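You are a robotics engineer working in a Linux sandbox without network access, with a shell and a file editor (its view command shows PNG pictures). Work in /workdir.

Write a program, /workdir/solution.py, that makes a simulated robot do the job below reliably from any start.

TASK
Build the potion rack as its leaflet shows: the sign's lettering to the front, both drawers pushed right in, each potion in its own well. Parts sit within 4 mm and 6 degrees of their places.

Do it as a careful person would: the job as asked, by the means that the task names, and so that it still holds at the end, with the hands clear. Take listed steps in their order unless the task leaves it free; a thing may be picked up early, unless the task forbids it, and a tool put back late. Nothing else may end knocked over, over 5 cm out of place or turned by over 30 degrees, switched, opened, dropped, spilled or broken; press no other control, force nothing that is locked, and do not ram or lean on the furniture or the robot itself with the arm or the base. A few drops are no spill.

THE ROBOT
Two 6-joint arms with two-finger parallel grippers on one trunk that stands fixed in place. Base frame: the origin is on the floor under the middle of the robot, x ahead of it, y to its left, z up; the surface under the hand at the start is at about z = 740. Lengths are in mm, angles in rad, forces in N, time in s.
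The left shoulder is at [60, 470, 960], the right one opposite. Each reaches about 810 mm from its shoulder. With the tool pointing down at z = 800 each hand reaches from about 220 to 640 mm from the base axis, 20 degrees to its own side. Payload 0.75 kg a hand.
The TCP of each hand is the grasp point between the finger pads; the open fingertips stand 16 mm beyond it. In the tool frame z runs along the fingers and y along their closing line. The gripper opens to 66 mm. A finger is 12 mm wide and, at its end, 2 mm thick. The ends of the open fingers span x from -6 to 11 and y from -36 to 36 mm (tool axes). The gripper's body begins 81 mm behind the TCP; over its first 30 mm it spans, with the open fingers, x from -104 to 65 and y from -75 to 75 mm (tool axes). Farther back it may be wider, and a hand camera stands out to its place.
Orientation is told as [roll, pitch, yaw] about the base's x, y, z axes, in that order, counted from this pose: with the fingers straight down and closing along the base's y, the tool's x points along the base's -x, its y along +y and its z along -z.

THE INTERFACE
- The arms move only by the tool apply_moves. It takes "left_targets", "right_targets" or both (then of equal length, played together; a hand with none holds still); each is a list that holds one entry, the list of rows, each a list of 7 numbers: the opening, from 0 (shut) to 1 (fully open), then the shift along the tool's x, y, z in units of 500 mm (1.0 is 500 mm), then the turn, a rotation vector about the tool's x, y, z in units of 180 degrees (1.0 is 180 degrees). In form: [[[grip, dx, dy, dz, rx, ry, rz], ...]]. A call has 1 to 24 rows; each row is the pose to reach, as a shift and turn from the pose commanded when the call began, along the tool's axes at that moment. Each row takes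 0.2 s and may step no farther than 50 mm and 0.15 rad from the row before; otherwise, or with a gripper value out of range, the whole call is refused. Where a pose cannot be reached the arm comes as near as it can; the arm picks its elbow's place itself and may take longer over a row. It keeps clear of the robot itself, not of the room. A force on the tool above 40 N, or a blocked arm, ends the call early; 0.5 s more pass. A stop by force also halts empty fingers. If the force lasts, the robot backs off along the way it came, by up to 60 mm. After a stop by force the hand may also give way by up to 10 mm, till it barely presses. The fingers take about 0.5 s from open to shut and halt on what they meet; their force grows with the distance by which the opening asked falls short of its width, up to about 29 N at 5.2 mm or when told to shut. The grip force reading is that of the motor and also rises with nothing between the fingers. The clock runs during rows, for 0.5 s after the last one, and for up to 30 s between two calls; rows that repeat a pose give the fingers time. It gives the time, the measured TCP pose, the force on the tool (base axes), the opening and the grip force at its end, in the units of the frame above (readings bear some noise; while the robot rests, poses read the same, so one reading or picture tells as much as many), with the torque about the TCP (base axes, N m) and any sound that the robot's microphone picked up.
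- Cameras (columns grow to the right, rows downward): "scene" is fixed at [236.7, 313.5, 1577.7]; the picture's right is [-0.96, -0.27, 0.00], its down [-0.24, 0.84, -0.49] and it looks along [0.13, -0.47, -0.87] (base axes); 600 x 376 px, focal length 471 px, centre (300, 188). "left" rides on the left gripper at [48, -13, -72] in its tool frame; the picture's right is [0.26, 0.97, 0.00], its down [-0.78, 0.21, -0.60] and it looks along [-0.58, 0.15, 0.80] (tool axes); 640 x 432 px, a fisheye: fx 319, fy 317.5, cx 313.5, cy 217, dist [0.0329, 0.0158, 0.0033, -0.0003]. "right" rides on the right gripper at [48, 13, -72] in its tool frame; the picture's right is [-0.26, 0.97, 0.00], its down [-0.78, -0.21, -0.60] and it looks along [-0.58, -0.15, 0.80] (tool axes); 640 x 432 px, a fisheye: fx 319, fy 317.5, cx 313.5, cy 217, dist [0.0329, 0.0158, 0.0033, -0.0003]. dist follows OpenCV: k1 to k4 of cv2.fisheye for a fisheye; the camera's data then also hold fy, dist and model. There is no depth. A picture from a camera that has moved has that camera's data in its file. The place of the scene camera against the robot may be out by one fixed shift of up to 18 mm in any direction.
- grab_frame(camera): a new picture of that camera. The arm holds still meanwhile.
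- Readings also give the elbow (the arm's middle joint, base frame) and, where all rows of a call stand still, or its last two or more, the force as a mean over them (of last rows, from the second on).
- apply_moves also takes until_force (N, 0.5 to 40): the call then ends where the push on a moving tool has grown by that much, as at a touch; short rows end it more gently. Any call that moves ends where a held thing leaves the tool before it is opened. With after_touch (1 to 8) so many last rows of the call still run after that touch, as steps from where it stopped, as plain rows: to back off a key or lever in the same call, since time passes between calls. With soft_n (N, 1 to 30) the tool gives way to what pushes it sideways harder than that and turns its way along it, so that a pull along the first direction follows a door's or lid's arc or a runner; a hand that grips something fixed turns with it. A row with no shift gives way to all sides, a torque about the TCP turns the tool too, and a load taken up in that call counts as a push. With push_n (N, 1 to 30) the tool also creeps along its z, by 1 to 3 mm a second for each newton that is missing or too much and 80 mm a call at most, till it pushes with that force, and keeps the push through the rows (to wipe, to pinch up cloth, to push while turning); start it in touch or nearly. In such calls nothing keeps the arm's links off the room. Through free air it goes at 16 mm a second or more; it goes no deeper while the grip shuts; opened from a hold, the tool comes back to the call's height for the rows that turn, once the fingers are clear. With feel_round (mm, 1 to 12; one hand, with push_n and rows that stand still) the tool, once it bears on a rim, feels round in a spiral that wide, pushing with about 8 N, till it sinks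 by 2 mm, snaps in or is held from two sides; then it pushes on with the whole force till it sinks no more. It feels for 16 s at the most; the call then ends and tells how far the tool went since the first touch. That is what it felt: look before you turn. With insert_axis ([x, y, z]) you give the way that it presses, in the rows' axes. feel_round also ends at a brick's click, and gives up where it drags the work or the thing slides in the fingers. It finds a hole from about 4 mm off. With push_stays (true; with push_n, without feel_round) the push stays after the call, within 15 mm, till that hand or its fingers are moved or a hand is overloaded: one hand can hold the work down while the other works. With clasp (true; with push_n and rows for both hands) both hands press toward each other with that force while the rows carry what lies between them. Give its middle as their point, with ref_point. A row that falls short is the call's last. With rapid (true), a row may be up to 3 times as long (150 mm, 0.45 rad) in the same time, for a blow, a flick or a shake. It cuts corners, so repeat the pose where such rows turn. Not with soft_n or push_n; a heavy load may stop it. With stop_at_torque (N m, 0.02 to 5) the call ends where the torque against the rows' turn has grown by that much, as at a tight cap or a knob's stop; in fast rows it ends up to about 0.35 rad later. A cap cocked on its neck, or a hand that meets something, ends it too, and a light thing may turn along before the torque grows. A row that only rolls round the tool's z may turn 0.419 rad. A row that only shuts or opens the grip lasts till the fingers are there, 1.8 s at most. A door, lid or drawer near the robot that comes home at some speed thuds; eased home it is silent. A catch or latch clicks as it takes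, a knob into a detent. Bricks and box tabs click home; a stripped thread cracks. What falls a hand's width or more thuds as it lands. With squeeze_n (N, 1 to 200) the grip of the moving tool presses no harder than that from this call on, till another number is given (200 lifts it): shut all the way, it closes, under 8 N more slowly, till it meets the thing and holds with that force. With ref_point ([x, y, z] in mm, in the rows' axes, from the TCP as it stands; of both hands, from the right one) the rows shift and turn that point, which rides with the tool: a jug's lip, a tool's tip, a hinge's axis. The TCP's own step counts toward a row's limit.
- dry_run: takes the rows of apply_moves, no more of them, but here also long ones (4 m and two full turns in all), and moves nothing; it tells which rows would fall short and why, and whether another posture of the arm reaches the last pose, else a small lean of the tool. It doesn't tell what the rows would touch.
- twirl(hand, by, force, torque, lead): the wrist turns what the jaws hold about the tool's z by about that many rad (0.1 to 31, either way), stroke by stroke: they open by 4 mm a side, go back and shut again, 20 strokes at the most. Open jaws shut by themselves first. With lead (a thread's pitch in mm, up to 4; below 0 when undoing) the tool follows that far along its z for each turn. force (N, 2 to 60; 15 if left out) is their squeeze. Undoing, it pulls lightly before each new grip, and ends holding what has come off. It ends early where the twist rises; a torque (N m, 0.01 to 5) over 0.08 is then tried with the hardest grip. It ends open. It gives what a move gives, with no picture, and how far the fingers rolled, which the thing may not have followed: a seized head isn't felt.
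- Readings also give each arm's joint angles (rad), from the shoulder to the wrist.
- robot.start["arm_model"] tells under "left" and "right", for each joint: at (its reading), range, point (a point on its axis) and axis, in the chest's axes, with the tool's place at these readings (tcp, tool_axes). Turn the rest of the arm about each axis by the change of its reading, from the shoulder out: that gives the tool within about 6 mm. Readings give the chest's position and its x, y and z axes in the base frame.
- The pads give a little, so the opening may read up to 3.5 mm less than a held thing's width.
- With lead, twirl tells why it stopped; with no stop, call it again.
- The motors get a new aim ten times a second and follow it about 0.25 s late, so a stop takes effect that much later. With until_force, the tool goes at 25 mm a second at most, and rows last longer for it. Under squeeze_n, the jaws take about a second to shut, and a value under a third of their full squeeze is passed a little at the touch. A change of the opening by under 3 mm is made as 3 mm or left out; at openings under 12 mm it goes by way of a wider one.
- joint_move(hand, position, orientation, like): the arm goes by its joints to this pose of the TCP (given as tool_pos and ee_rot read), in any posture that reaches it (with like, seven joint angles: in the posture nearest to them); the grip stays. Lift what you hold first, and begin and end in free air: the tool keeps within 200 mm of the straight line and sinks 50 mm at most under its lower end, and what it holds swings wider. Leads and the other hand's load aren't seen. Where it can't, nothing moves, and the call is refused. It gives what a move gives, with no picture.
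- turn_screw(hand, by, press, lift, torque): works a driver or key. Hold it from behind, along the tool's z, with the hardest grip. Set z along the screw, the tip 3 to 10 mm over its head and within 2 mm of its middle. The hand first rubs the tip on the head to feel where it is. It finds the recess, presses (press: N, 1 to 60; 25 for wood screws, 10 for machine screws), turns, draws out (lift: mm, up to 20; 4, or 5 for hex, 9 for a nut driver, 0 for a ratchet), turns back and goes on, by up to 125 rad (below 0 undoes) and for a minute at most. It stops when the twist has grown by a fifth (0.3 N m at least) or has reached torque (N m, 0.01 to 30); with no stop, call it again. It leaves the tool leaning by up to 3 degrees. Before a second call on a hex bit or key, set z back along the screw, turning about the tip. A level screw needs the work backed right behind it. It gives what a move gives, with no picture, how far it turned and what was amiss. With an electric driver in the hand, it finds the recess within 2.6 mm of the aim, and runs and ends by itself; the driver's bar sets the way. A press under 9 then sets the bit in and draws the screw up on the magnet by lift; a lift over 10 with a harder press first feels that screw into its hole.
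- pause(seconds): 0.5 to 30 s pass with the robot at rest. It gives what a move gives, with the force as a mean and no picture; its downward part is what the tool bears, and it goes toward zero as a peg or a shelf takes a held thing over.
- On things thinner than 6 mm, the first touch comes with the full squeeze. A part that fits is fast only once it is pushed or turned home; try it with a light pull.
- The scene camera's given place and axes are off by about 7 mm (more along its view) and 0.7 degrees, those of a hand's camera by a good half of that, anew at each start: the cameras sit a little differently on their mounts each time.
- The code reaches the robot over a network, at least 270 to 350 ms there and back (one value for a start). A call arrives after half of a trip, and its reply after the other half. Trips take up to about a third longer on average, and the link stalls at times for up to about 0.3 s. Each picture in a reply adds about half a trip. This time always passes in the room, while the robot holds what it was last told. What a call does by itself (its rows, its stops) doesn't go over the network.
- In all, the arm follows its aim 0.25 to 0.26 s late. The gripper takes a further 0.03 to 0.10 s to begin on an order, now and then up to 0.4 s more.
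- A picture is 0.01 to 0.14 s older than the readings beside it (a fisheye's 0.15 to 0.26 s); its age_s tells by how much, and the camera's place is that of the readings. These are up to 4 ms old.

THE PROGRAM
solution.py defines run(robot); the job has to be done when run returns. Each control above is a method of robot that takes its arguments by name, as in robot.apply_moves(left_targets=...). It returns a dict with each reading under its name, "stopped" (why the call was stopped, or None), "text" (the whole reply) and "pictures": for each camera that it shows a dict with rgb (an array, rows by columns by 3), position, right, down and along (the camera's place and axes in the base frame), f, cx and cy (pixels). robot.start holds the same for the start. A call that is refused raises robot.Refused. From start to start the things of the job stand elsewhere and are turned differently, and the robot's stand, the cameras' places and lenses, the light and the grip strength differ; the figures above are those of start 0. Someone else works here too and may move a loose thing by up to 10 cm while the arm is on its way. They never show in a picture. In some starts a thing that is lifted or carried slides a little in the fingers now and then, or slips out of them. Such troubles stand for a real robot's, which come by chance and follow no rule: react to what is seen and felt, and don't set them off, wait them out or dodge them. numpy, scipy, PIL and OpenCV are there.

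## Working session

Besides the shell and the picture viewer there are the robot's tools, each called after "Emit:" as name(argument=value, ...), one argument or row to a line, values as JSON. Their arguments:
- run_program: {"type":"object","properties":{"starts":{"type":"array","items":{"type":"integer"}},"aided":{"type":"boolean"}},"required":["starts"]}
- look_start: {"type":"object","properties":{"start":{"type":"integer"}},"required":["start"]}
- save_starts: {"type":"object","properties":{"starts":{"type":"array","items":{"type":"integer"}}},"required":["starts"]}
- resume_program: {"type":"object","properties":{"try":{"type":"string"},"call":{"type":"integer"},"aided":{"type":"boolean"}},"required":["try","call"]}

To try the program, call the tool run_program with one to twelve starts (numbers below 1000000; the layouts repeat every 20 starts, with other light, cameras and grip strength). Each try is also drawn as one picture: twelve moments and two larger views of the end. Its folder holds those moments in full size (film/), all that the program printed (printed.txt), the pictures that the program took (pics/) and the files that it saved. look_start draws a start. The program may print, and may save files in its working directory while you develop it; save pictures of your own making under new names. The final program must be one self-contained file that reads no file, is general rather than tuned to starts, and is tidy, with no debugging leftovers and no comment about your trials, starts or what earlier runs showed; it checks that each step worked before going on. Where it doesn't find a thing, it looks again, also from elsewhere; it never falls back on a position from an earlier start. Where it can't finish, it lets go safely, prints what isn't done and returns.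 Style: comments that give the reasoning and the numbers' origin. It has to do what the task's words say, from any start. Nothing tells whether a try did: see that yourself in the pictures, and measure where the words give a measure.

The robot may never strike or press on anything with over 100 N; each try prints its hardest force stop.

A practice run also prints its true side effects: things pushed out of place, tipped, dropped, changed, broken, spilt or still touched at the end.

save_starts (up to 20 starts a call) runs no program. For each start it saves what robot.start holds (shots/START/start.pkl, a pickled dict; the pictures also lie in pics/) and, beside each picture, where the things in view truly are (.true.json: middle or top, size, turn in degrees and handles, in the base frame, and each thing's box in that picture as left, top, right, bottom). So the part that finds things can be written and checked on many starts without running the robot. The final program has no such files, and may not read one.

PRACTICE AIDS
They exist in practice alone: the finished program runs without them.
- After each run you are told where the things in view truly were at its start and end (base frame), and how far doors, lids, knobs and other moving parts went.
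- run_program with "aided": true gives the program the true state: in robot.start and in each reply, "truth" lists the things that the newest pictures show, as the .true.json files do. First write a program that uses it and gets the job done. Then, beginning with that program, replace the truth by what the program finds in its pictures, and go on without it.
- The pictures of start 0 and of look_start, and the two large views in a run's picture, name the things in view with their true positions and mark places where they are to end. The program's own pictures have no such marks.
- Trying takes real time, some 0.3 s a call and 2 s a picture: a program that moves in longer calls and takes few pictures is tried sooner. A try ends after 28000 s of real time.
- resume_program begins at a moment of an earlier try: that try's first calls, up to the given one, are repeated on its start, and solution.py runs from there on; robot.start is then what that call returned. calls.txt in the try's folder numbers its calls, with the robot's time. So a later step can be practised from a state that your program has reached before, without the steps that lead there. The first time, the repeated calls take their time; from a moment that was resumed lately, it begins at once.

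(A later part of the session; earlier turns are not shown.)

```bash
cd /workdir && wc -l src/*.py && ls exp tools tmp runs | head -150
```

```text
   141 src/a_geom.py
   246 src/b_shapes.py
   384 src/c_vision.py
   196 src/d_arm.py
   178 src/e_bench.py
   218 src/f_plan.py
   226 src/g_route.py
   114 src/h_places.py
   161 src/i_act.py
   207 src/j_find.py
   159 src/k_seat.py
   171 src/l_stock.py
   176 src/m_job.py
  2577 total
exp:
all1.py
ctl.py
dev.py
drop.py
drop2.py
one.py
plates.py
probe.py
side1.py
signlook.py
snap.py
survey.py
trace.py

runs:
002_start1
003_start11
004_start11
005_start11
005_start5
006_start11
007_start11
008_start7
009_start7
010_start7
011_start7
012_start7
013_start7
014_start7
015_start7
016_start7
017_start7
018_start7
019_start7
020_start7
021_start7
022_start0
022_start1
022_start10
022_start13
022_start15
022_start18
022_start19
022_start2
022_start3
022_start4
022_start6
022_start9
023_start0
023_start11
024_start23
024_start24
024_start26
024_start33
025_start23
025_start24
025_start33
026_start24
026_start26
026_start33
027_start24
027_start26
027_start33
028_start112
028_start128
028_start134
028_start156
029_start200
029_start201
029_start202
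029_start203
029_start205
029_start206
029_start207
029_start209
029_start210
029_start217
030_start200
030_start207
030_start208
030_start210
031_start0
031_start3
031_start6
031_start9
032_start15
032_start18
032_start19
032_start4

tmp:
a.png
a.txt
b.png
b.txt
c.png
cal.py
cases.py
chain.py
col.py
d.png
dark.py
dense.py
det.py
det2.py
det3.py
det4.py
det5.py
gba.py
gcount.py
inhand.py
inhand2.py
leaf.py
m.jpg
m.png
m0.png
m18.png
m9.png
mat.py
o.png
o.txt
o1
o1.txt
o2
o2.txt
p1.txt
p19.py
p2.txt
pba.py
pl.py
plan.py
pot.py
r23.py
r24.py
s1.txt
s2.txt
signrect.py
sim.py
simA.txt
simB.txt
snaps.py
src_ctx6
src_ctx7
src_ctx8
src_ctx9a
sv.py
t.py
t1.py
t2.py
```

```bash
cd /workdir && cat src/a_geom.py src/b_shapes.py
```

```text
import collections
import functools
import itertools

import cv2
import numpy as np
from scipy.ndimage import gaussian_filter
from scipy.spatial.transform import Rotation

# ----------------------------------------------------------------------------
# Poses (4 x 4 matrices, mm) and the arms' kinematics
# ----------------------------------------------------------------------------

DEG = np.pi / 180
EX, EY, EZ = np.eye(3)
RANDOM = np.random.default_rng(0)
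FINGERS_DOWN = np.diag([-1.0, 1.0, -1.0])  # the tool's axes at roll = pitch = yaw = 0


def rot(vector):
    return cv2.Rodrigues(np.asarray(vector, float))[0]


def rotvec(matrix):
    return Rotation.from_matrix(matrix).as_rotvec()


def pose(at=(0, 0, 0), axes=None):
    result = np.eye(4)
    result[:3, 3] = at
    if axes is not None:
        result[:3, :3] = axes
    return result


def shift(x=0.0, y=0.0, z=0.0):
    return pose((x, y, z))


def turn(axis, degrees):
    return pose(axes=rot(np.asarray(axis) * degrees * DEG))


def inv(a):
    return pose(-a[:3, :3].T @ a[:3, 3], a[:3, :3].T)


def apply(a, points):
    return np.asarray(points) @ a[:3, :3].T + a[:3, 3]


def from_twist(twist):
    """The pose of a shift (mm) and a rotation vector (rad)."""
    return pose(twist[:3], rot(twist[3:]))


def to_twist(a):
    return np.concatenate([a[:3, 3], rotvec(a[:3, :3])])


def twist_map(frame):
    """Turns a small twist in a frame's axes into the same motion in the axes in which the frame is given."""
    axes = frame[:3, :3]
    return np.block([[axes, np.cross(frame[:3, 3], axes.T).T], [0 * axes, axes]])


def apart(a, b):
    """Distance (mm) and angle (degrees) between two poses."""
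    twist = to_twist(inv(a) @ b)
    return np.linalg.norm(twist[:3]), np.linalg.norm(twist[3:]) / DEG


def between(a, b, share):
    """The pose that share of the way along the straight line from a to b."""
    return a @ from_twist(to_twist(inv(a) @ b) * share)


def unit(vectors):
    return vectors / (np.linalg.norm(vectors, axis=-1, keepdims=True) + 1e-12)


def squared_up(axes):
    """The rotation nearest to a matrix of rounded axes."""
    left, _, right = np.linalg.svd(axes)
    return left @ right


# Link lengths as they follow from the joints' points in robot.start["arm_model"].
UPPER_ARM, UPPER_ARM_KINK = np.hypot(300, 60), np.arctan2(60, 300)
FOREARM, HAND = 300.0, 199.8


class Kinematics:
    """Waist, shoulder, elbow, forearm roll, wrist pitch and wrist roll of one arm."""

    def __init__(self, model, chest):
        self.shoulder = np.asarray(chest, float) + model["point"][1]
        self.hand_sign = np.sign(model["axis"][0][2])  # the left arm is the right one's mirror image
        self.limits = np.delete(np.array(model["range"]), 2, axis=0)  # the third joint is a dummy

    def frames(self, q):
        """The joints' points and axes (6 x 3 each) and the tool's pose."""
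        sign = self.hand_sign
        waist = rot(EZ * sign * q[0])
        elbow = self.shoulder + waist @ rot(EY * (q[1] + UPPER_ARM_KINK)) @ EZ * UPPER_ARM
        forearm = waist @ rot(EY * (q[1] + q[2]))
        wrist = elbow + forearm[:, 2] * FOREARM
        rolled = forearm @ rot(EZ * sign * q[3])
        tool = rolled @ rot(EY * q[4]) @ rot(EZ * sign * q[5])
        points = np.array([self.shoulder, self.shoulder, elbow, wrist, wrist, wrist])
        axes = np.array([EZ * sign, waist[:, 1], waist[:, 1], forearm[:, 2] * sign, rolled[:, 1], tool[:, 2] * sign])
        return points, axes, pose(wrist + tool[:, 2] * HAND, tool)

    def tool(self, q):
        return self.frames(q)[2]

    def jacobian(self, q):
        """The tool's twist, in its own axes, for each joint's turn."""
        points, axes, tool = self.frames(q)
        return np.hstack([np.cross(axes, tool[:3, 3] - points) @ tool[:3, :3], axes @ tool[:3, :3]]).T

    def stretch(self, tools):
        """How far the wrist is from the shoulder; the straight arm gives 606 mm."""
        return np.linalg.norm(tools[..., :3, 3] - HAND * tools[..., :3, 2] - self.shoulder, axis=-1)

    def joints(self, tools):
        """The elbow-up joint angles for one pose or a stack of poses."""
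        wrist = tools[..., :3, 3] - HAND * tools[..., :3, 2] - self.shoulder
        heading = np.arctan2(wrist[..., 1], wrist[..., 0])
        cosine = ((wrist ** 2).sum(-1) - UPPER_ARM ** 2 - FOREARM ** 2) / (2 * UPPER_ARM * FOREARM)
        bend = np.arccos(np.clip(cosine, -1, 1))
        lean = (np.arctan2(np.hypot(wrist[..., 0], wrist[..., 1]), wrist[..., 2])
                - np.arctan2(FOREARM * np.sin(bend), UPPER_ARM + FOREARM * np.cos(bend)))
        (ch, sh), (cp, sp) = ((np.cos(angle), np.sin(angle)) for angle in (heading, lean + bend))
        forearm_axes = np.stack([ch * cp, sh * cp, -sp, -sh, ch, 0 * ch, ch * sp, sh * sp, cp], -1)
        hand = forearm_axes.reshape(*heading.shape, 3, 3) @ tools[..., :3, :3]
        sign = self.hand_sign
        return np.stack([sign * heading, lean - UPPER_ARM_KINK, bend + UPPER_ARM_KINK,
                         sign * np.arctan2(hand[..., 1, 2], hand[..., 0, 2]),
                         np.arccos(np.clip(hand[..., 2, 2], -1, 1)),
                         sign * np.arctan2(hand[..., 2, 1], -hand[..., 2, 0])], -1)
from a_geom import *

# ----------------------------------------------------------------------------
# Shapes of the kit and of the gripper, built from convex solids
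# ----------------------------------------------------------------------------

# Colours of faces that look up and of upright ones, as the hand cameras show them in neutral
# light. Slots and wells are drawn as flat patches of their own, darker colour.
COLOURS = {
    "board": ((202, 151, 92), (110, 75, 38)),
    "mat": ((108, 152, 113), (108, 152, 113)),
    "bench": ((222, 180, 120), (130, 100, 62)),
    "plinth": ((209, 143, 98), (95, 52, 26)),
    "slot": ((62, 32, 20), (62, 32, 20)),
    "green": ((92, 128, 92), (50, 72, 45)),
    "wood": ((248, 206, 143), (132, 99, 58)),
    "floor": ((190, 157, 111), (132, 99, 58)),
    "hole": ((80, 57, 32), (80, 57, 32)),
    "well": ((155, 122, 80), (155, 122, 80)),
    "purple": ((150, 110, 175), (72, 43, 76)),
    "sign": ((105, 98, 88), (45, 34, 25)),
    "label": ((200, 165, 105), (142, 112, 72)),
    "cork": ((218, 168, 102), (148, 106, 56)),
    "red potion": ((195, 48, 35), (143, 38, 22)),
    "yellow potion": ((232, 183, 30), (170, 125, 18)),
    "green potion": ((68, 158, 52), (55, 105, 30)),
    "blue potion": ((62, 95, 180), (56, 66, 115)),
    "black": ((45, 42, 40), (35, 32, 30)),
}
MATERIAL = {name: index for index, name in enumerate(COLOURS)}
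PATCH = 0.02  # thickness of a flat patch: it only has to win against the face under it


def box(x, y, z, material):
    """A solid is two or more rings of corners, joined point by point, and a material."""
    ring = [(x[0], y[0]), (x[1], y[0]), (x[1], y[1]), (x[0], y[1])]
    return [(*p, z[0]) for p in ring], [(*p, z[1]) for p in ring], material


def about(middle, width):
    return middle - width / 2, middle + width / 2


def lathe(profile, material, at=(0, 0), corners=20):
    """A solid of revolution about z, from pairs of radius and height."""
    angles = np.arange(corners) * 2 * np.pi / corners
    ring = np.stack([np.cos(angles), np.sin(angles), 0 * angles], 1)
    return *(ring * radius + (*at, z) for radius, z in profile), material


def moved(where, solid):
    return *(apply(where, ring) for ring in solid[:-1]), solid[-1]


class Shape:
    """A rigid thing: its faces' planes, for rays and clearances, and sample points along its edges.

    Rough solids hide what lies behind them and are kept clear of, but their edges are not measured.
    """

    def __init__(self, solids, rough=(), spacing=3.0):
        planes, first, materials, corners, edges, wires = [], [], [], [], [], []
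        for index, (*rings, material) in enumerate([*solids, *rough]):
            points, start = np.vstack(rings).astype(float), len(corners)
            numbers = np.arange(len(points)).reshape(len(rings), -1).tolist()
            faces = [numbers[0], numbers[-1]]
            faces += [[a[k - 1], a[k], b[k], b[k - 1]] for a, b in zip(numbers, numbers[1:]) for k in range(len(a))]
            first.append(len(planes))
            materials.append(MATERIAL[material])
            corners.extend(points)
            bordering = {}
            for face in faces:
                middle = points[face].mean(0)
                normal = unit(np.cross(points[face] - middle, np.roll(points[face], -1, 0) - middle).sum(0))
                normal *= np.sign(normal @ (middle - points.mean(0)))
                planes.append([*normal, -normal @ middle])
                for pair in zip(face, face[1:] + face[:1]):
                    bordering.setdefault(tuple(sorted(pair)), []).append(normal)
            for (a, b), normals in bordering.items():
                length = np.linalg.norm(points[a] - points[b])
                wires.extend(np.linspace(points[a], points[b], int(length / 7) + 2))
                samples = int(min(length / spacing, 10 + length / (3 * spacing)) + 0.5) if index < len(solids) else 0
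                edges += [(start + a, start + b, (k + 0.5) / samples, index, *normals[0], *normals[1])
                          for k in range(samples)]
        self.planes, self.first = np.array(planes), np.array(first)
        self.materials, self.corners = np.array(materials), np.array(corners)
        self.wires = np.array(wires)[np.unique(np.round(np.array(wires) / 3), axis=0, return_index=True)[1]]
        self.is_rough = np.arange(len(first)) >= len(solids)
        self.low, self.high = self.corners.min(0), self.corners.max(0)
        self.middle, self.radius = (self.low + self.high) / 2, np.linalg.norm(self.high - self.low) / 2
        edges = np.array(edges).reshape(-1, 10)
        self._set_edges(edges)
        self._set_edges(edges[self._showing(edges[:, 3].astype(int))])

    def _set_edges(self, edges):
        self.edges = edges
        a, b = self.corners[edges[:, 0].astype(int)], self.corners[edges[:, 1].astype(int)]
        self.points, self.tangents = a + (b - a) * edges[:, 2:3], unit(b - a)
        self.normals = edges[:, 4:7], edges[:, 7:10]

    def _showing(self, owners):
        """Drops the seams where two solids of one material merge into a flat face."""
        first, second = self.normals
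        filled = np.ones(len(owners), int)
        for a, b in (1, 1), (1, -1), (-1, 1):
            inside = self.gaps(self.points + 0.004 * (a * first + b * second)) < 0
            filled += (inside & (self.materials == self.materials[owners, None])).any(1)
        return filled % 2 == 1

    def gaps(self, points):
        """Each point's distance from each solid (never overrated); below 0 inside it."""
        return np.maximum.reduceat(points @ self.planes[:, :3].T + self.planes[:, 3], self.first, axis=1)

    def cast(self, origin, rays):
        """The depth at which each ray enters the shape, the solid and the face's normal there."""
        slope = rays.astype(np.float32) @ self.planes[:, :3].T.astype(np.float32)
        slope[slope == 0] = 1e-9
        depth = -(self.planes[:, :3] @ origin + self.planes[:, 3]).astype(np.float32) / slope
        entries = np.where(slope < 0, depth, -np.inf)
        enter = np.maximum.reduceat(entries, self.first, axis=1)
        leave = np.minimum.reduceat(np.where(slope > 0, depth, np.inf), self.first, axis=1)
        enter[(enter > leave) | (enter < 0)] = np.inf
        solid = enter.argmin(1)
        nearest = enter[np.arange(len(rays)), solid]
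        return nearest, solid, self.planes[(entries == nearest[:, None]).argmax(1), :3]


# All of the kit's measures were taken from close hand-camera pictures. Every part is described
# as it stands in the finished rack: x to the back, y to the left, z up from its lowest face.

PLAY = 0.8  # by so much slots, holes and wells are wider than what goes into them
PLATE = 8.0  # thickness of the sides and the divider
PLINTH_TOP = 20.0
SIDE_Y, WELL_Y = 66.0, 28.0
WELL_FLOOR = 5.0  # the wood left under a well


def plinth_solids():
    """Three slots take the plates' tabs, and a rib stops the drawers."""
    patch = PLINTH_TOP, PLINTH_TOP + PATCH
    return [box((-80, 80), (-95, 95), (0, PLINTH_TOP), "plinth"),
            box((23, 28), (-58, 58), (PLINTH_TOP, 30), "plinth"),
            box(about(-13, 44 + PLAY), about(0, PLATE + PLAY), patch, "slot"),
            *(box(about(5, 70 + PLAY), about(y, PLATE + PLAY), patch, "slot") for y in (-SIDE_Y, SIDE_Y))]


def side_solids():
    """The tab, two steps and the post, then the treads' two pegs and the prongs of the sign's fork."""
    outline = (((-36, 34), (0, 14)), ((-56, -12), (14, 50)), ((-12, 32), (14, 92)), ((32, 56), (14, 152)),
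               ((-42, -28), (50, 62)), ((2, 16), (92, 104)), ((32, 40.6), (152, 164)), ((47.4, 56), (152, 164)))
    return [box(x, about(0, PLATE), z, "green") for x, z in outline]


def divider_solids():
    return [box((-22, 22), about(0, PLATE), (0, 14), "green"), box((-35, 35), about(0, PLATE), (14, 49), "green")]


def tread_solids():
    top, bottom = (14, 14 + PATCH), (-PATCH, 0)
    return [box((-21, 21), (-83, 83), (0, 14), "wood"),
            *(box(about(0, 14 + PLAY), about(y, PLATE + PLAY), z, "hole")
              for y in (-SIDE_Y, SIDE_Y) for z in (top, bottom)),
            *(lathe([(11.8, z) for z in top], "well", (0, y), 12) for y in (-WELL_Y, WELL_Y))]


def sign_solids():
    """The top is half an ellipse. Two notches straddle the sides' posts."""
    angles = np.linspace(0, np.pi, 11)
    outline = [(88, 8), *zip(88 * np.cos(angles), 25.5 + 14.5 * np.sin(angles)), (-88, 8)]
    notch = about(SIDE_Y, PLATE + PLAY)
    return [([(-3, y, z) for y, z in outline], [(3, y, z) for y, z in outline], "sign"),
            *(box((-3, 3), y, (0, 8), "sign") for y in ((-88, -notch[1]), (-notch[0], notch[0]), (notch[1], 88))),
            box((-3 - PATCH, -3), (-55, 55), (5, 32), "label")]


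def drawer_solids():
    """Three walls, the floor, the front and its knob."""
    forward = shift(z=18) @ turn(EY, 90)
    return [box((-25, 42.5), (-28.5, -25.5), (0, 31), "wood"),
            box((-25, 42.5), (25.5, 28.5), (0, 31), "wood"),
            box((39.5, 42.5), (-25.5, 25.5), (0, 31), "wood"),
            box((-25, 39.5), (-25.5, 25.5), (0, 3.5), "floor"),
            box((-29.7, -25), (-28.5, 28.5), (0, 34), "purple"),
            moved(forward, lathe(((6, -42.5), (6, -36)), "wood", corners=14)),
            moved(forward, lathe(((3, -36), (3, -29.7)), "wood", corners=12))]


def potion_solids(name):
    """Body, neck, lip and cork."""
    return [lathe(((11, 0), (11, 28), (9.1, 32.8), (6, 36.5), (4.3, 37.6)), name),
            lathe(((4.3, 37.6), (4.3, 42.9)), name, corners=14),
            lathe(((4.3, 42.9), (5.6, 43.7)), name, corners=14),
            lathe(((3.5, 43.7), (4.3, 50)), "cork", corners=14)]


# The pairs of rails on the board: the plate that they hold upright, their middle, its yaw and their length.
RAILS = (("side", 30, 244, 90, 80), ("side", 90, 256, 90, 80), ("divider", 60, 148, 0, 52), ("sign", 93, -222, 0, 180))


def board_solids():
    """The board, with its rails and the stops at the plinth's corners."""
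    rails = []
    for name, x, y, yaw, length in RAILS:
        where, half = shift(x, y) @ turn(EZ, yaw + 90 * (name == "sign")), 6 if name == "sign" else 7
        rails += [moved(where, box(about(0, length), about(side * half, 5), (0, 12), "wood")) for side in (-1, 1)]
    stops = [box(about(x * 73, 28), about(y * 88, 28), (0, 8), "wood") for x in (-1, 1) for y in (-1, 1)]
    return [box((-175, 125), (-330, 330), (-8, 0), "board")], rails + stops


def unexplored_solids():
    """Where loose parts may stand before they have been seen; a side, the tallest, is 164 mm high."""
    return [box((-200, 140), (-360, 360), (0, 170), "wood")]


def ground_solids():
    return [box((-210, 160), (-270, 270), (-9, -8), "mat"), box((-230, 420), (-900, 550), (-50, -9), "bench")]


def surroundings_solids():
    """Room that is left alone, in the rack's frame: the bench, the leaflet's place and a towel's."""
    leaflet = [box((back, 420), (-480, 480), (z, z), "wood")[0] for back, z in ((140, -9), (280, 270))]
    return [box((-260, 420), (-700, 700), (-60, -9), "wood"), (*leaflet, "wood"), box((40, 240), (-640, -345), (-9, 70), "wood")]


def stand_solids():
    """The robot's own stand, from the shoulders, as dry runs tell it (115 mm ahead, 127 below), with 10 mm to spare."""
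    return [box((-400, 125), (-800, 800), (-300, -117), "black")]


def finger_solids(side):
    """One finger in the tool's frame with the gripper shut: the measured wedge and the rough rest."""
    def ring(x, y, z):
        return [(a, side * b, c) for a, b, c in box(x, y, (z, z), "black")[0]]

    end, middle = ring((-0.6, 9.3), (-0.3, 1.3), 16), ring((-13.2, 16.8), (3.1, 15.9), -20)
    knuckle = ring((-27, 27), (5, 27), -50)
    return [(end, middle, "black")], [(middle, knuckle, "black"),
                                      (ring((-31, 33), (5, 29), -50), ring((-31, 33), (5, 29), -81), "black")]


def palm_solids(hand_sign):
    """Crossbar, wrist, the large camera block and the small camera, in the tool's frame."""
    return [box((-36, 26), (-75, 75), (-112, -81), "black"),
            box((-36, 32), (-30, 30), (-225, -112), "black"),
            box((-106, -36), (-34, 34), (-138, -86), "black"),
            box((26, 66), about(13 * hand_sign, 26), (-98, -70), "black")]
```

```bash
cd /workdir && cat src/c_vision.py
```

```text
from b_shapes import *

# ----------------------------------------------------------------------------
# Fitting the shapes to pictures
# ----------------------------------------------------------------------------


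def spread(mm, degrees, frame=np.eye(4)):
    """The covariance of a twist from its standard deviations along and about the axes of a frame."""
    effect = twist_map(frame) * np.concatenate([np.ones(3) * mm, np.ones(3) * degrees * DEG])
    return effect @ effect.T


class Body:
    """A frame that rides on its parent (or stands in the base frame), perhaps with a shape.

    doubt is the covariance of its pose, as a twist in its own axes; None holds it fixed.
    """

    def __init__(self, name, local, shape=None, parent=None, doubt=None):
        self.name, self.local, self.shape, self.parent, self.doubt = name, local, shape, parent, doubt

    @property
    def pose(self):
        return self.local if self.parent is None else self.parent.pose @ self.local

    def put(self, where, parent, doubt):
        self.local = where if parent is None else inv(parent.pose) @ where
        self.parent, self.doubt = parent, doubt

    def chain(self):
        return [self] + ([] if self.parent is None else self.parent.chain())


def camera_pose(picture):
    return pose(picture["position"], squared_up(np.column_stack([picture[axis] for axis in ("right", "down", "along")])))


def tones(rgb):
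    """Log brightness and two log colour ratios: light and colour cast only shift them."""
    red, green, blue = np.moveaxis(np.log(np.asarray(rgb, np.float32) + 10), -1, 0)
    return np.stack([(red + green + blue) / 3, red - green, green - blue], -1)


GAMMA = 1.5  # with this exponent, tabs and their slots measure the same from both sides
TONES = tones(list(COLOURS.values()))  # material, (facing up, upright), tone
TONE_SPREAD = np.array([[0.22, 0.07, 0.10], [0.38, 0.13, 0.20]])  # upright faces take on the colours round them
GLASS = np.array(["potion" in name for name in COLOURS])
TONE_SLACK = np.where(GLASS, 2.2, [1.5 if name in ("slot", "hole", "well", "purple") else 1.0 for name in COLOURS])


def expected_tones(materials, upward):
    share = np.clip(upward, 0, 1)[:, None]
    mean = TONES[materials, 0] * share + TONES[materials, 1] * (1 - share)
    return mean, (TONE_SPREAD[0] * share + TONE_SPREAD[1] * (1 - share)) * TONE_SLACK[materials, None]


def likeness(tone, mean, deviation):
    """1 for the expected colour, falling off slowly enough to forgive shadows and gloss."""
    return 1 / (1 + (((tone - mean) / deviation) ** 2).sum(-1) / 9) ** 2


class View:
    """One picture with its lens and the body of its camera (x right, y down, z along)."""

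    def __init__(self, picture, camera, cast=(0, 0, 0)):
        self.camera, self.cast, self.foreground = camera, np.array(cast, float), []
        # The lens blurs light, not grey values: edges are only unbiased with the gamma undone.
        self.light = cv2.GaussianBlur(np.asarray(picture["rgb"], np.float32) ** GAMMA, (0, 0), 0.6)
        self.rgb = self.light ** (1 / GAMMA)
        self.focal = np.array([picture["f"], picture.get("fy", picture["f"])])
        self.centre = np.array([picture["cx"], picture["cy"]])
        self.bend = np.array([1, *picture["dist"]]) if picture.get("model") == "fisheye" else None
        self.size = np.array(self.rgb.shape[1::-1])

    def freeze(self, foreground, doubt):
        """Keeps the camera, and the bodies that hid part of the picture, where they were when it was taken."""
        self.camera = Body(self.camera.name, self.camera.pose, doubt=doubt)
        self.foreground = [Body(body.name, inv(self.camera.pose) @ body.pose, body.shape, self.camera) for body in foreground]
        return self

    def _radius(self, angle):
        if self.bend is None:
            return np.tan(np.minimum(angle, 1.5))
        return angle * np.polyval(self.bend[::-1], angle ** 2)

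    def project(self, points):
        """Pixels of points that are given in the camera's frame."""
        off_axis = np.hypot(points[..., 0], points[..., 1]) + 1e-9
        scale = self._radius(np.arctan2(off_axis, points[..., 2])) / off_axis
        return points[..., :2] * scale[..., None] * self.focal + self.centre

    def pixels(self, points):
        return self.project(apply(inv(self.camera.pose), points))

    def rays(self, pixels):
        """Unit rays through pixels, in the base frame."""
        flat = (pixels - self.centre) / self.focal
        radius = np.linalg.norm(flat, axis=-1, keepdims=True) + 1e-9
        angles = np.linspace(0, 1.45, 600)
        angle = np.interp(radius, self._radius(angles), angles)
        return np.concatenate([flat / radius * np.sin(angle), np.cos(angle)], -1) @ self.camera.pose[:3, :3].T

    def shows(self, pixels, border=4):
        """The fisheye's corners are black beyond 1.13 focal lengths from the centre."""
        inside = ((pixels > border) & (pixels < self.size - 1 - border)).all(-1)
        return inside & (np.linalg.norm((pixels - self.centre) / self.focal, axis=-1) < 1.11)

    def sample(self, pixels):
        grid = np.asarray(pixels, np.float32).reshape(-1, pixels.shape[-2], 2)
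        colours = cv2.remap(self.light, grid, None, cv2.INTER_LINEAR, borderMode=cv2.BORDER_REPLICATE)
        return colours.reshape(*pixels.shape[:-1], 3)

    def render(self, bodies, pixels):
        """What the model shows at pixels: depth, body, material, upward part of the normal, roughness."""
        rays, eye = self.rays(pixels), self.camera.pose[:3, 3]
        depth, upward = np.full(len(rays), np.inf), np.zeros(len(rays))
        owner, material, rough = np.full(len(rays), -1), np.full(len(rays), -1), np.zeros(len(rays), bool)
        for index, body in enumerate([*bodies, *self.foreground]):
            where, shape = body.pose, body.shape
            to_middle = apply(where, shape.middle) - eye
            slack = to_middle @ to_middle - shape.radius ** 2
            near = np.flatnonzero(rays @ to_middle > (np.sqrt(slack) if slack > 0 else -np.inf))
            if len(near):
                reach, solid, normal = shape.cast(apply(inv(where), eye), rays[near] @ where[:3, :3])
                nearer = reach < depth[near]
                near, solid = near[nearer], solid[nearer]
                depth[near], owner[near], upward[near] = reach[nearer], index, normal[nearer] @ where[2, :3]
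                material[near], rough[near] = shape.materials[solid], shape.is_rough[solid]
        return depth, owner, material, upward, rough


class Edges:
    """The model's edge points that a view should show, and the colours expected on their two sides."""

    BESIDE = 2.0  # px: far enough from an edge to be clear of its blur

    def __init__(self, view, bodies, measured):
        self.view, self.bodies = view, bodies
        eye = view.camera.pose[:3, 3]
        found = []
        for index, body in enumerate(bodies):
            if body in measured:
                shape, where = body.shape, body.pose
                to_eye = apply(inv(where), eye) - shape.points
                first, second = ((normal * to_eye).sum(1) > 0 for normal in shape.normals)
                crease = (shape.normals[0] * shape.normals[1]).sum(1) < 0.6
                keep = np.flatnonzero((first != second) | (first & crease))
                found.append(np.column_stack([np.full(len(keep), index), keep, apply(where, shape.points[keep]),
                                              shape.tangents[keep] @ where[:3, :3].T]))
        found = np.vstack(found)
        pixels = view.pixels(found[:, 2:5])
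        along = view.pixels(found[:, 2:5] + 0.1 * found[:, 5:]) - pixels
        # Points closer together than a pixel, or off the picture, tell nothing.
        keep = view.shows(pixels) & (np.linalg.norm(along, axis=1) > 0.03)
        found, pixels, along = found[keep], pixels[keep], unit(along[keep])
        across = along[:, ::-1] * (1, -1)

        offsets = np.array([-self.BESIDE - 0.6, -0.25, 0.25, self.BESIDE + 0.6])
        beside = pixels + offsets[:, None, None] * across
        depth, _, material, upward, rough = (a.reshape(4, -1) for a in view.render(bodies, beside.reshape(-1, 2)))
        mean, deviation = (a.reshape(4, -1, 3) for a in expected_tones(material.ravel(), upward.ravel()))
        known = material >= 0
        mean[~known] = 0
        # An edge counts where it is in plain sight, has some contrast, and no second edge runs close by.
        step = np.linalg.norm((mean[2] - mean[1]) / TONE_SPREAD[0], axis=1)
        other = np.linalg.norm((mean[[0, 3]] - mean[[1, 2]]) / TONE_SPREAD[0], axis=2).max(0)
        distance = np.linalg.norm(found[:, 2:5] - eye, axis=1)
        keep = (depth[1:3].max(0) > distance - 1.5) & ~rough.any(0) & (step > 1) & (other < 0.5 * step)
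        keep &= np.abs(depth[1:3] - distance).min(0) < 6
        self.owner, self.index = found[keep, 0].astype(int), found[keep, 1].astype(int)
        self.pixels, self.along, self.across = pixels[keep], along[keep], across[keep]
        self.mean, self.deviation, self.known = mean[::3, keep], deviation[::3, keep], known[::3, keep]
        self.material, self.upward, self.contrast = material[::3, keep], upward[::3, keep], step[keep]
        # The shapes are good to about 0.25 mm, which is more than a pixel for what is near the lens.
        self.slack = np.hypot(1, 0.25 * view.focal[0] / distance[keep])

    def points(self):
        points = np.zeros((len(self.owner), 3))
        for index in np.unique(self.owner):
            body, mine = self.bodies[index], self.owner == index
            points[mine] = apply(body.pose, body.shape.points[self.index[mine]])
        return points

    def offsets(self):
        """How far across the edge each point has moved since it was first projected, in px."""
        return ((self.view.pixels(self.points()) - self.pixels) * self.across).sum(1)

    def jacobian(self, unknowns):
        """The offsets' change with the twists of the unknown bodies."""
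        points, view = self.points(), self.view
        gradient = ((view.pixels(points + 0.01 * np.eye(3)[:, None]) - view.pixels(points)) * self.across).sum(2).T * 100
        result = np.zeros((len(points), 6 * len(unknowns)))
        for column, unknown in enumerate(unknowns):
            carries = np.array([unknown in body.chain() for body in self.bodies])[self.owner]
            sign = carries[:, None] - float(unknown in view.camera.chain())
            where = unknown.pose
            twist = np.hstack([gradient @ where[:3, :3], np.cross(points - where[:3, 3], gradient) @ where[:3, :3]])
            result[:, 6 * column:6 * column + 6] = sign * twist
        return result

    def search(self, reach):
        """Scores every half pixel within reach of each point as the place of its edge."""
        pad = int(2 * self.BESIDE)
        steps = np.arange(-2 * reach - pad, 2 * reach + pad + 1) / 2
        line = self.pixels[:, None] + steps[:, None] * self.across[:, None]
        colours = sum(self.view.sample(line + k * self.along[:, None]) for k in (-1.2, 0, 1.2)) / 3
        tone = tones(colours ** (1 / GAMMA)) - self.view.cast
        sides = tone[:, :-2 * pad], tone[:, 2 * pad:]
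        score = 1.0
        for own, other in (0, 1), (1, 0):
            # Against an unknown background, any colour will do but the thing's own.
            fits = likeness(sides[own], self.mean[own][:, None], self.deviation[own][:, None])
            differs = 1 - 0.8 * likeness(sides[own], sides[other], 2 * TONE_SPREAD[0])
            score = score * np.where(self.known[own][:, None], fits, differs)
        seen, wanted = (sides[1] - sides[0]) / TONE_SPREAD[0], (self.mean[1] - self.mean[0]) / TONE_SPREAD[0]
        agree = np.clip((unit(seen) * unit(wanted)[:, None]).sum(2), 0, 1)
        strength = (seen ** 2).sum(2)
        # The rim of a bottle mirrors what is round it, so there the step in colour can't be foretold.
        foretold = self.known.all(0) & ~GLASS[self.material].any(0)
        score = np.sqrt(score) * np.where(foretold[:, None], agree, 1) * strength / (strength + 0.5)

        # The edge itself is where the colour changes fastest.
        change = colours[:, pad + 2:2 - pad] - colours[:, pad - 2:-pad - 2]
        slope = np.linalg.norm(change, axis=2)
        before, here, after = slope[:, :-2], slope[:, 1:-1], slope[:, 2:]
        peak = (here > before) & (here >= after) & self.view.shows(line[:, pad + 1:-pad - 1])
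        self.places = steps[pad + 1:-pad - 1] + 0.25 * (after - before) / np.maximum(2 * here - before - after, 1e-6)
        self.scores = np.where(peak, score[:, 1:-1], 0)
        self.sides = [side[:, 1:-1] for side in sides]
        # Where the picture is less than half as bright as expected, the shadow swallows most edges.
        shade = self.mean[..., 0].max(0) - np.maximum(*(side[:, side.shape[1] // 2, 0] for side in sides))
        self.lit = np.clip((1.1 - shade) / 0.6, 0.15, 1)

    def match(self, offsets, blur):
        """The best candidate near each offset: its place, its weight and its index."""
        blur = np.maximum(blur, 0.75 * self.slack)[:, None]
        weight = self.scores * np.exp(-0.5 * np.minimum(((self.places - offsets[:, None]) / blur) ** 2, 50))
        best = weight.argmax(1)
        rows = np.arange(len(best))
        return self.places[rows, best], weight[rows, best] / (weight[rows, best] + 0.15), best

    def worth(self, blur):
        """A table of what it is worth to move each point by each half-pixel step."""
        kernel = np.exp(-0.5 * (np.arange(-int(6 * blur), int(6 * blur) + 1) / (2 * blur)) ** 2)
        return np.log1p(np.minimum(cv2.filter2D(self.scores, -1, kernel[None], borderType=cv2.BORDER_CONSTANT), 1) / 0.3)

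    def balance(self):
        """Learns the picture's brightness and colour cast from the faces beside well-matched edges."""
        _, weight, best = self.match(self.offsets(), 1.0)
        seen = np.stack([side[np.arange(len(best)), best] for side in self.sides])
        use = self.known & (self.upward > 0.7) & (weight > 0.4) & (TONE_SLACK[self.material] == 1)
        use &= self.material != MATERIAL["black"]
        if use.sum() > 30:
            self.view.cast += np.median((seen - self.mean)[use], axis=0)


class Fit:
    """Moves the doubtful bodies until the model's edges lie on those of the pictures."""

    NOISE = 1.0  # px; neighbouring points err alike, so this is several times one point's scatter

    def __init__(self, views, bodies, measured):
        self.views, self.bodies, self.measured = views, bodies, measured
        chains = [link for body in [*measured, *(view.camera for view in views)] for link in body.chain()]
        self.unknowns = [body for body in dict.fromkeys(chains) if body.doubt is not None]
        self.priors = [body.local.copy() for body in self.unknowns]
        size = 6 * len(self.unknowns)
        self.prior_doubt = np.zeros((size, size))
        for k, body in enumerate(self.unknowns):
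            self.prior_doubt[6 * k:6 * k + 6, 6 * k:6 * k + 6] = body.doubt + spread(1e-3, 1e-3)
        self.prior_weight = np.linalg.inv(self.prior_doubt)
        self.doubt = self.prior_doubt

    def run(self, balance=False):
        reach = self._look(self.prior_doubt)
        if reach > 5:
            self._explore(self.prior_doubt, reach)
            self._look(reach=max(6, reach // 3))
            self._explore(self.prior_doubt / 9, max(6, reach // 3))
        self._settle(3.0, 2.0, 1.5, 1.0)
        for edges in self.edges * balance:
            edges.balance()
        self._look(reach=5)
        self._settle(1.5, 1.0, 0.8, 0.7)
        self.results = [body.local.copy() for body in self.unknowns]
        self.matched = [edges.match(edges.offsets(), 0.8)[1] > 0.45 for edges in self.edges]
        return self

    def restore(self, poses):
        """Puts the bodies back to self.priors or to self.results."""
        for body, local in zip(self.unknowns, poses):
            body.local = local.copy()

    def _departure(self):
        return np.concatenate([to_twist(inv(prior) @ body.local) for body, prior in zip(self.unknowns, self.priors)])

    def _move(self, step):
        for k, body in enumerate(self.unknowns):
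            body.local = body.local @ from_twist(step[6 * k:6 * k + 6])

    def _look(self, doubt=None, reach=None):
        self.edges = [Edges(view, self.bodies, self.measured) for view in self.views]
        self.edges = [edges for edges in self.edges if len(edges.owner)]
        if reach is None:
            jacobians = [edges.jacobian(self.unknowns) for edges in self.edges]
            wander = np.concatenate([np.sqrt(((j @ doubt) * j).sum(1)) for j in jacobians] + [[1.0]])
            reach = int(np.clip(3 * np.percentile(wander, 90), 5, 60))
        for edges in self.edges:
            edges.search(reach)
        return reach

    def _explore(self, doubt, reach):
        """Cross-entropy search, which does not get caught on the nearest edge as the fine fit would."""
        if not self.edges:
            return
        jacobian = np.vstack([edges.jacobian(self.unknowns) for edges in self.edges])
        rows = np.unique(np.linspace(0, len(jacobian) - 1, 500).astype(int))
        jacobian, departure = jacobian[rows], self._departure()
        mean = np.zeros(len(doubt))
        for blur in np.geomspace(max(reach / 8, 1.5), 1.2, 4):
            table = np.vstack([edges.worth(blur) for edges in self.edges])[rows]
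            table[:, [0, -1]] = 0
            for _ in range(3):
                steps = mean + RANDOM.standard_normal((700, len(mean))) @ np.linalg.cholesky(doubt).T
                columns = np.clip(2 * steps @ jacobian.T + table.shape[1] / 2, 0, table.shape[1] - 1).astype(int)
                total = departure + steps
                value = table[np.arange(len(rows)), columns].sum(1) - ((total @ self.prior_weight) * total).sum(1)
                best = steps[np.argsort(-value)[:50]]
                doubt = 0.75 * (best - mean).T @ (best - mean) / len(best) + 0.2 * doubt
                mean = best.mean(0)
        self._move(mean)

    def _settle(self, *blurs):
        for blur in blurs:
            normal, pull = self.prior_weight.copy(), -self.prior_weight @ self._departure()
            for edges in self.edges:
                offsets, jacobian = edges.offsets(), edges.jacobian(self.unknowns)
                places, weight, _ = edges.match(offsets, blur)
                weighted = jacobian.T * weight / (self.NOISE * edges.slack) ** 2
                normal += weighted @ jacobian
                pull += weighted @ (places - offsets)
            self.doubt = np.linalg.inv(normal)
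            self._move(self.doubt @ pull)

    def support(self, *bodies):
        """How many of these bodies' edge points should show, and the share that was found. Faint ones count less."""
        expected = found = 0.0
        for edges, matched in zip(self.edges, self.matched):
            mine = np.isin(edges.owner, [self.bodies.index(body) for body in bodies if body in self.bodies])
            weight = mine * np.minimum(edges.contrast / 4, 1) ** 2 * np.where(matched, 1, edges.lit)
            expected += weight.sum()
            found += weight @ matched
        return round(expected), found / max(expected, 1)

    def doubt_of(self, body):
        k = 6 * self.unknowns.index(body)
        return self.doubt[k:k + 6, k:k + 6]

    def misses(self, body, share, count=10):
        """A part in place has two thirds of its edge points or more, less in shadow; chance gives a quarter."""
        expected, found = self.support(body)
        return expected >= count and found < share


def merit(count, share):
    """Rates a fit's support. A pose that hides most of a part mustn't win with a few lucky points."""
    return count * (share - 0.4)


def refit(part, views, bodies, doubt, strays, count):
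    """Fits one part from its pose and from count more, drawn round it with the covariance strays.

    Leaves it at the best of them, with a slight preference for the first, and gives that fit's support.
    """
    start, tries = part.local, []
    for stray in np.zeros(6), *RANDOM.multivariate_normal(np.zeros(6), strays, count):
        # In many small steps, a wide turn keeps to its axis.
        part.local, part.doubt = start @ np.linalg.matrix_power(from_twist(stray / 64), 64), doubt
        fit = Fit(views, bodies, [part]).run()
        tries.append((merit(*fit.support(part)) + 3 * (not tries), fit.support(part), part.local))
        fit.restore(fit.priors)
    _, support, part.local = max(tries, key=lambda one: one[0])
    return support
```

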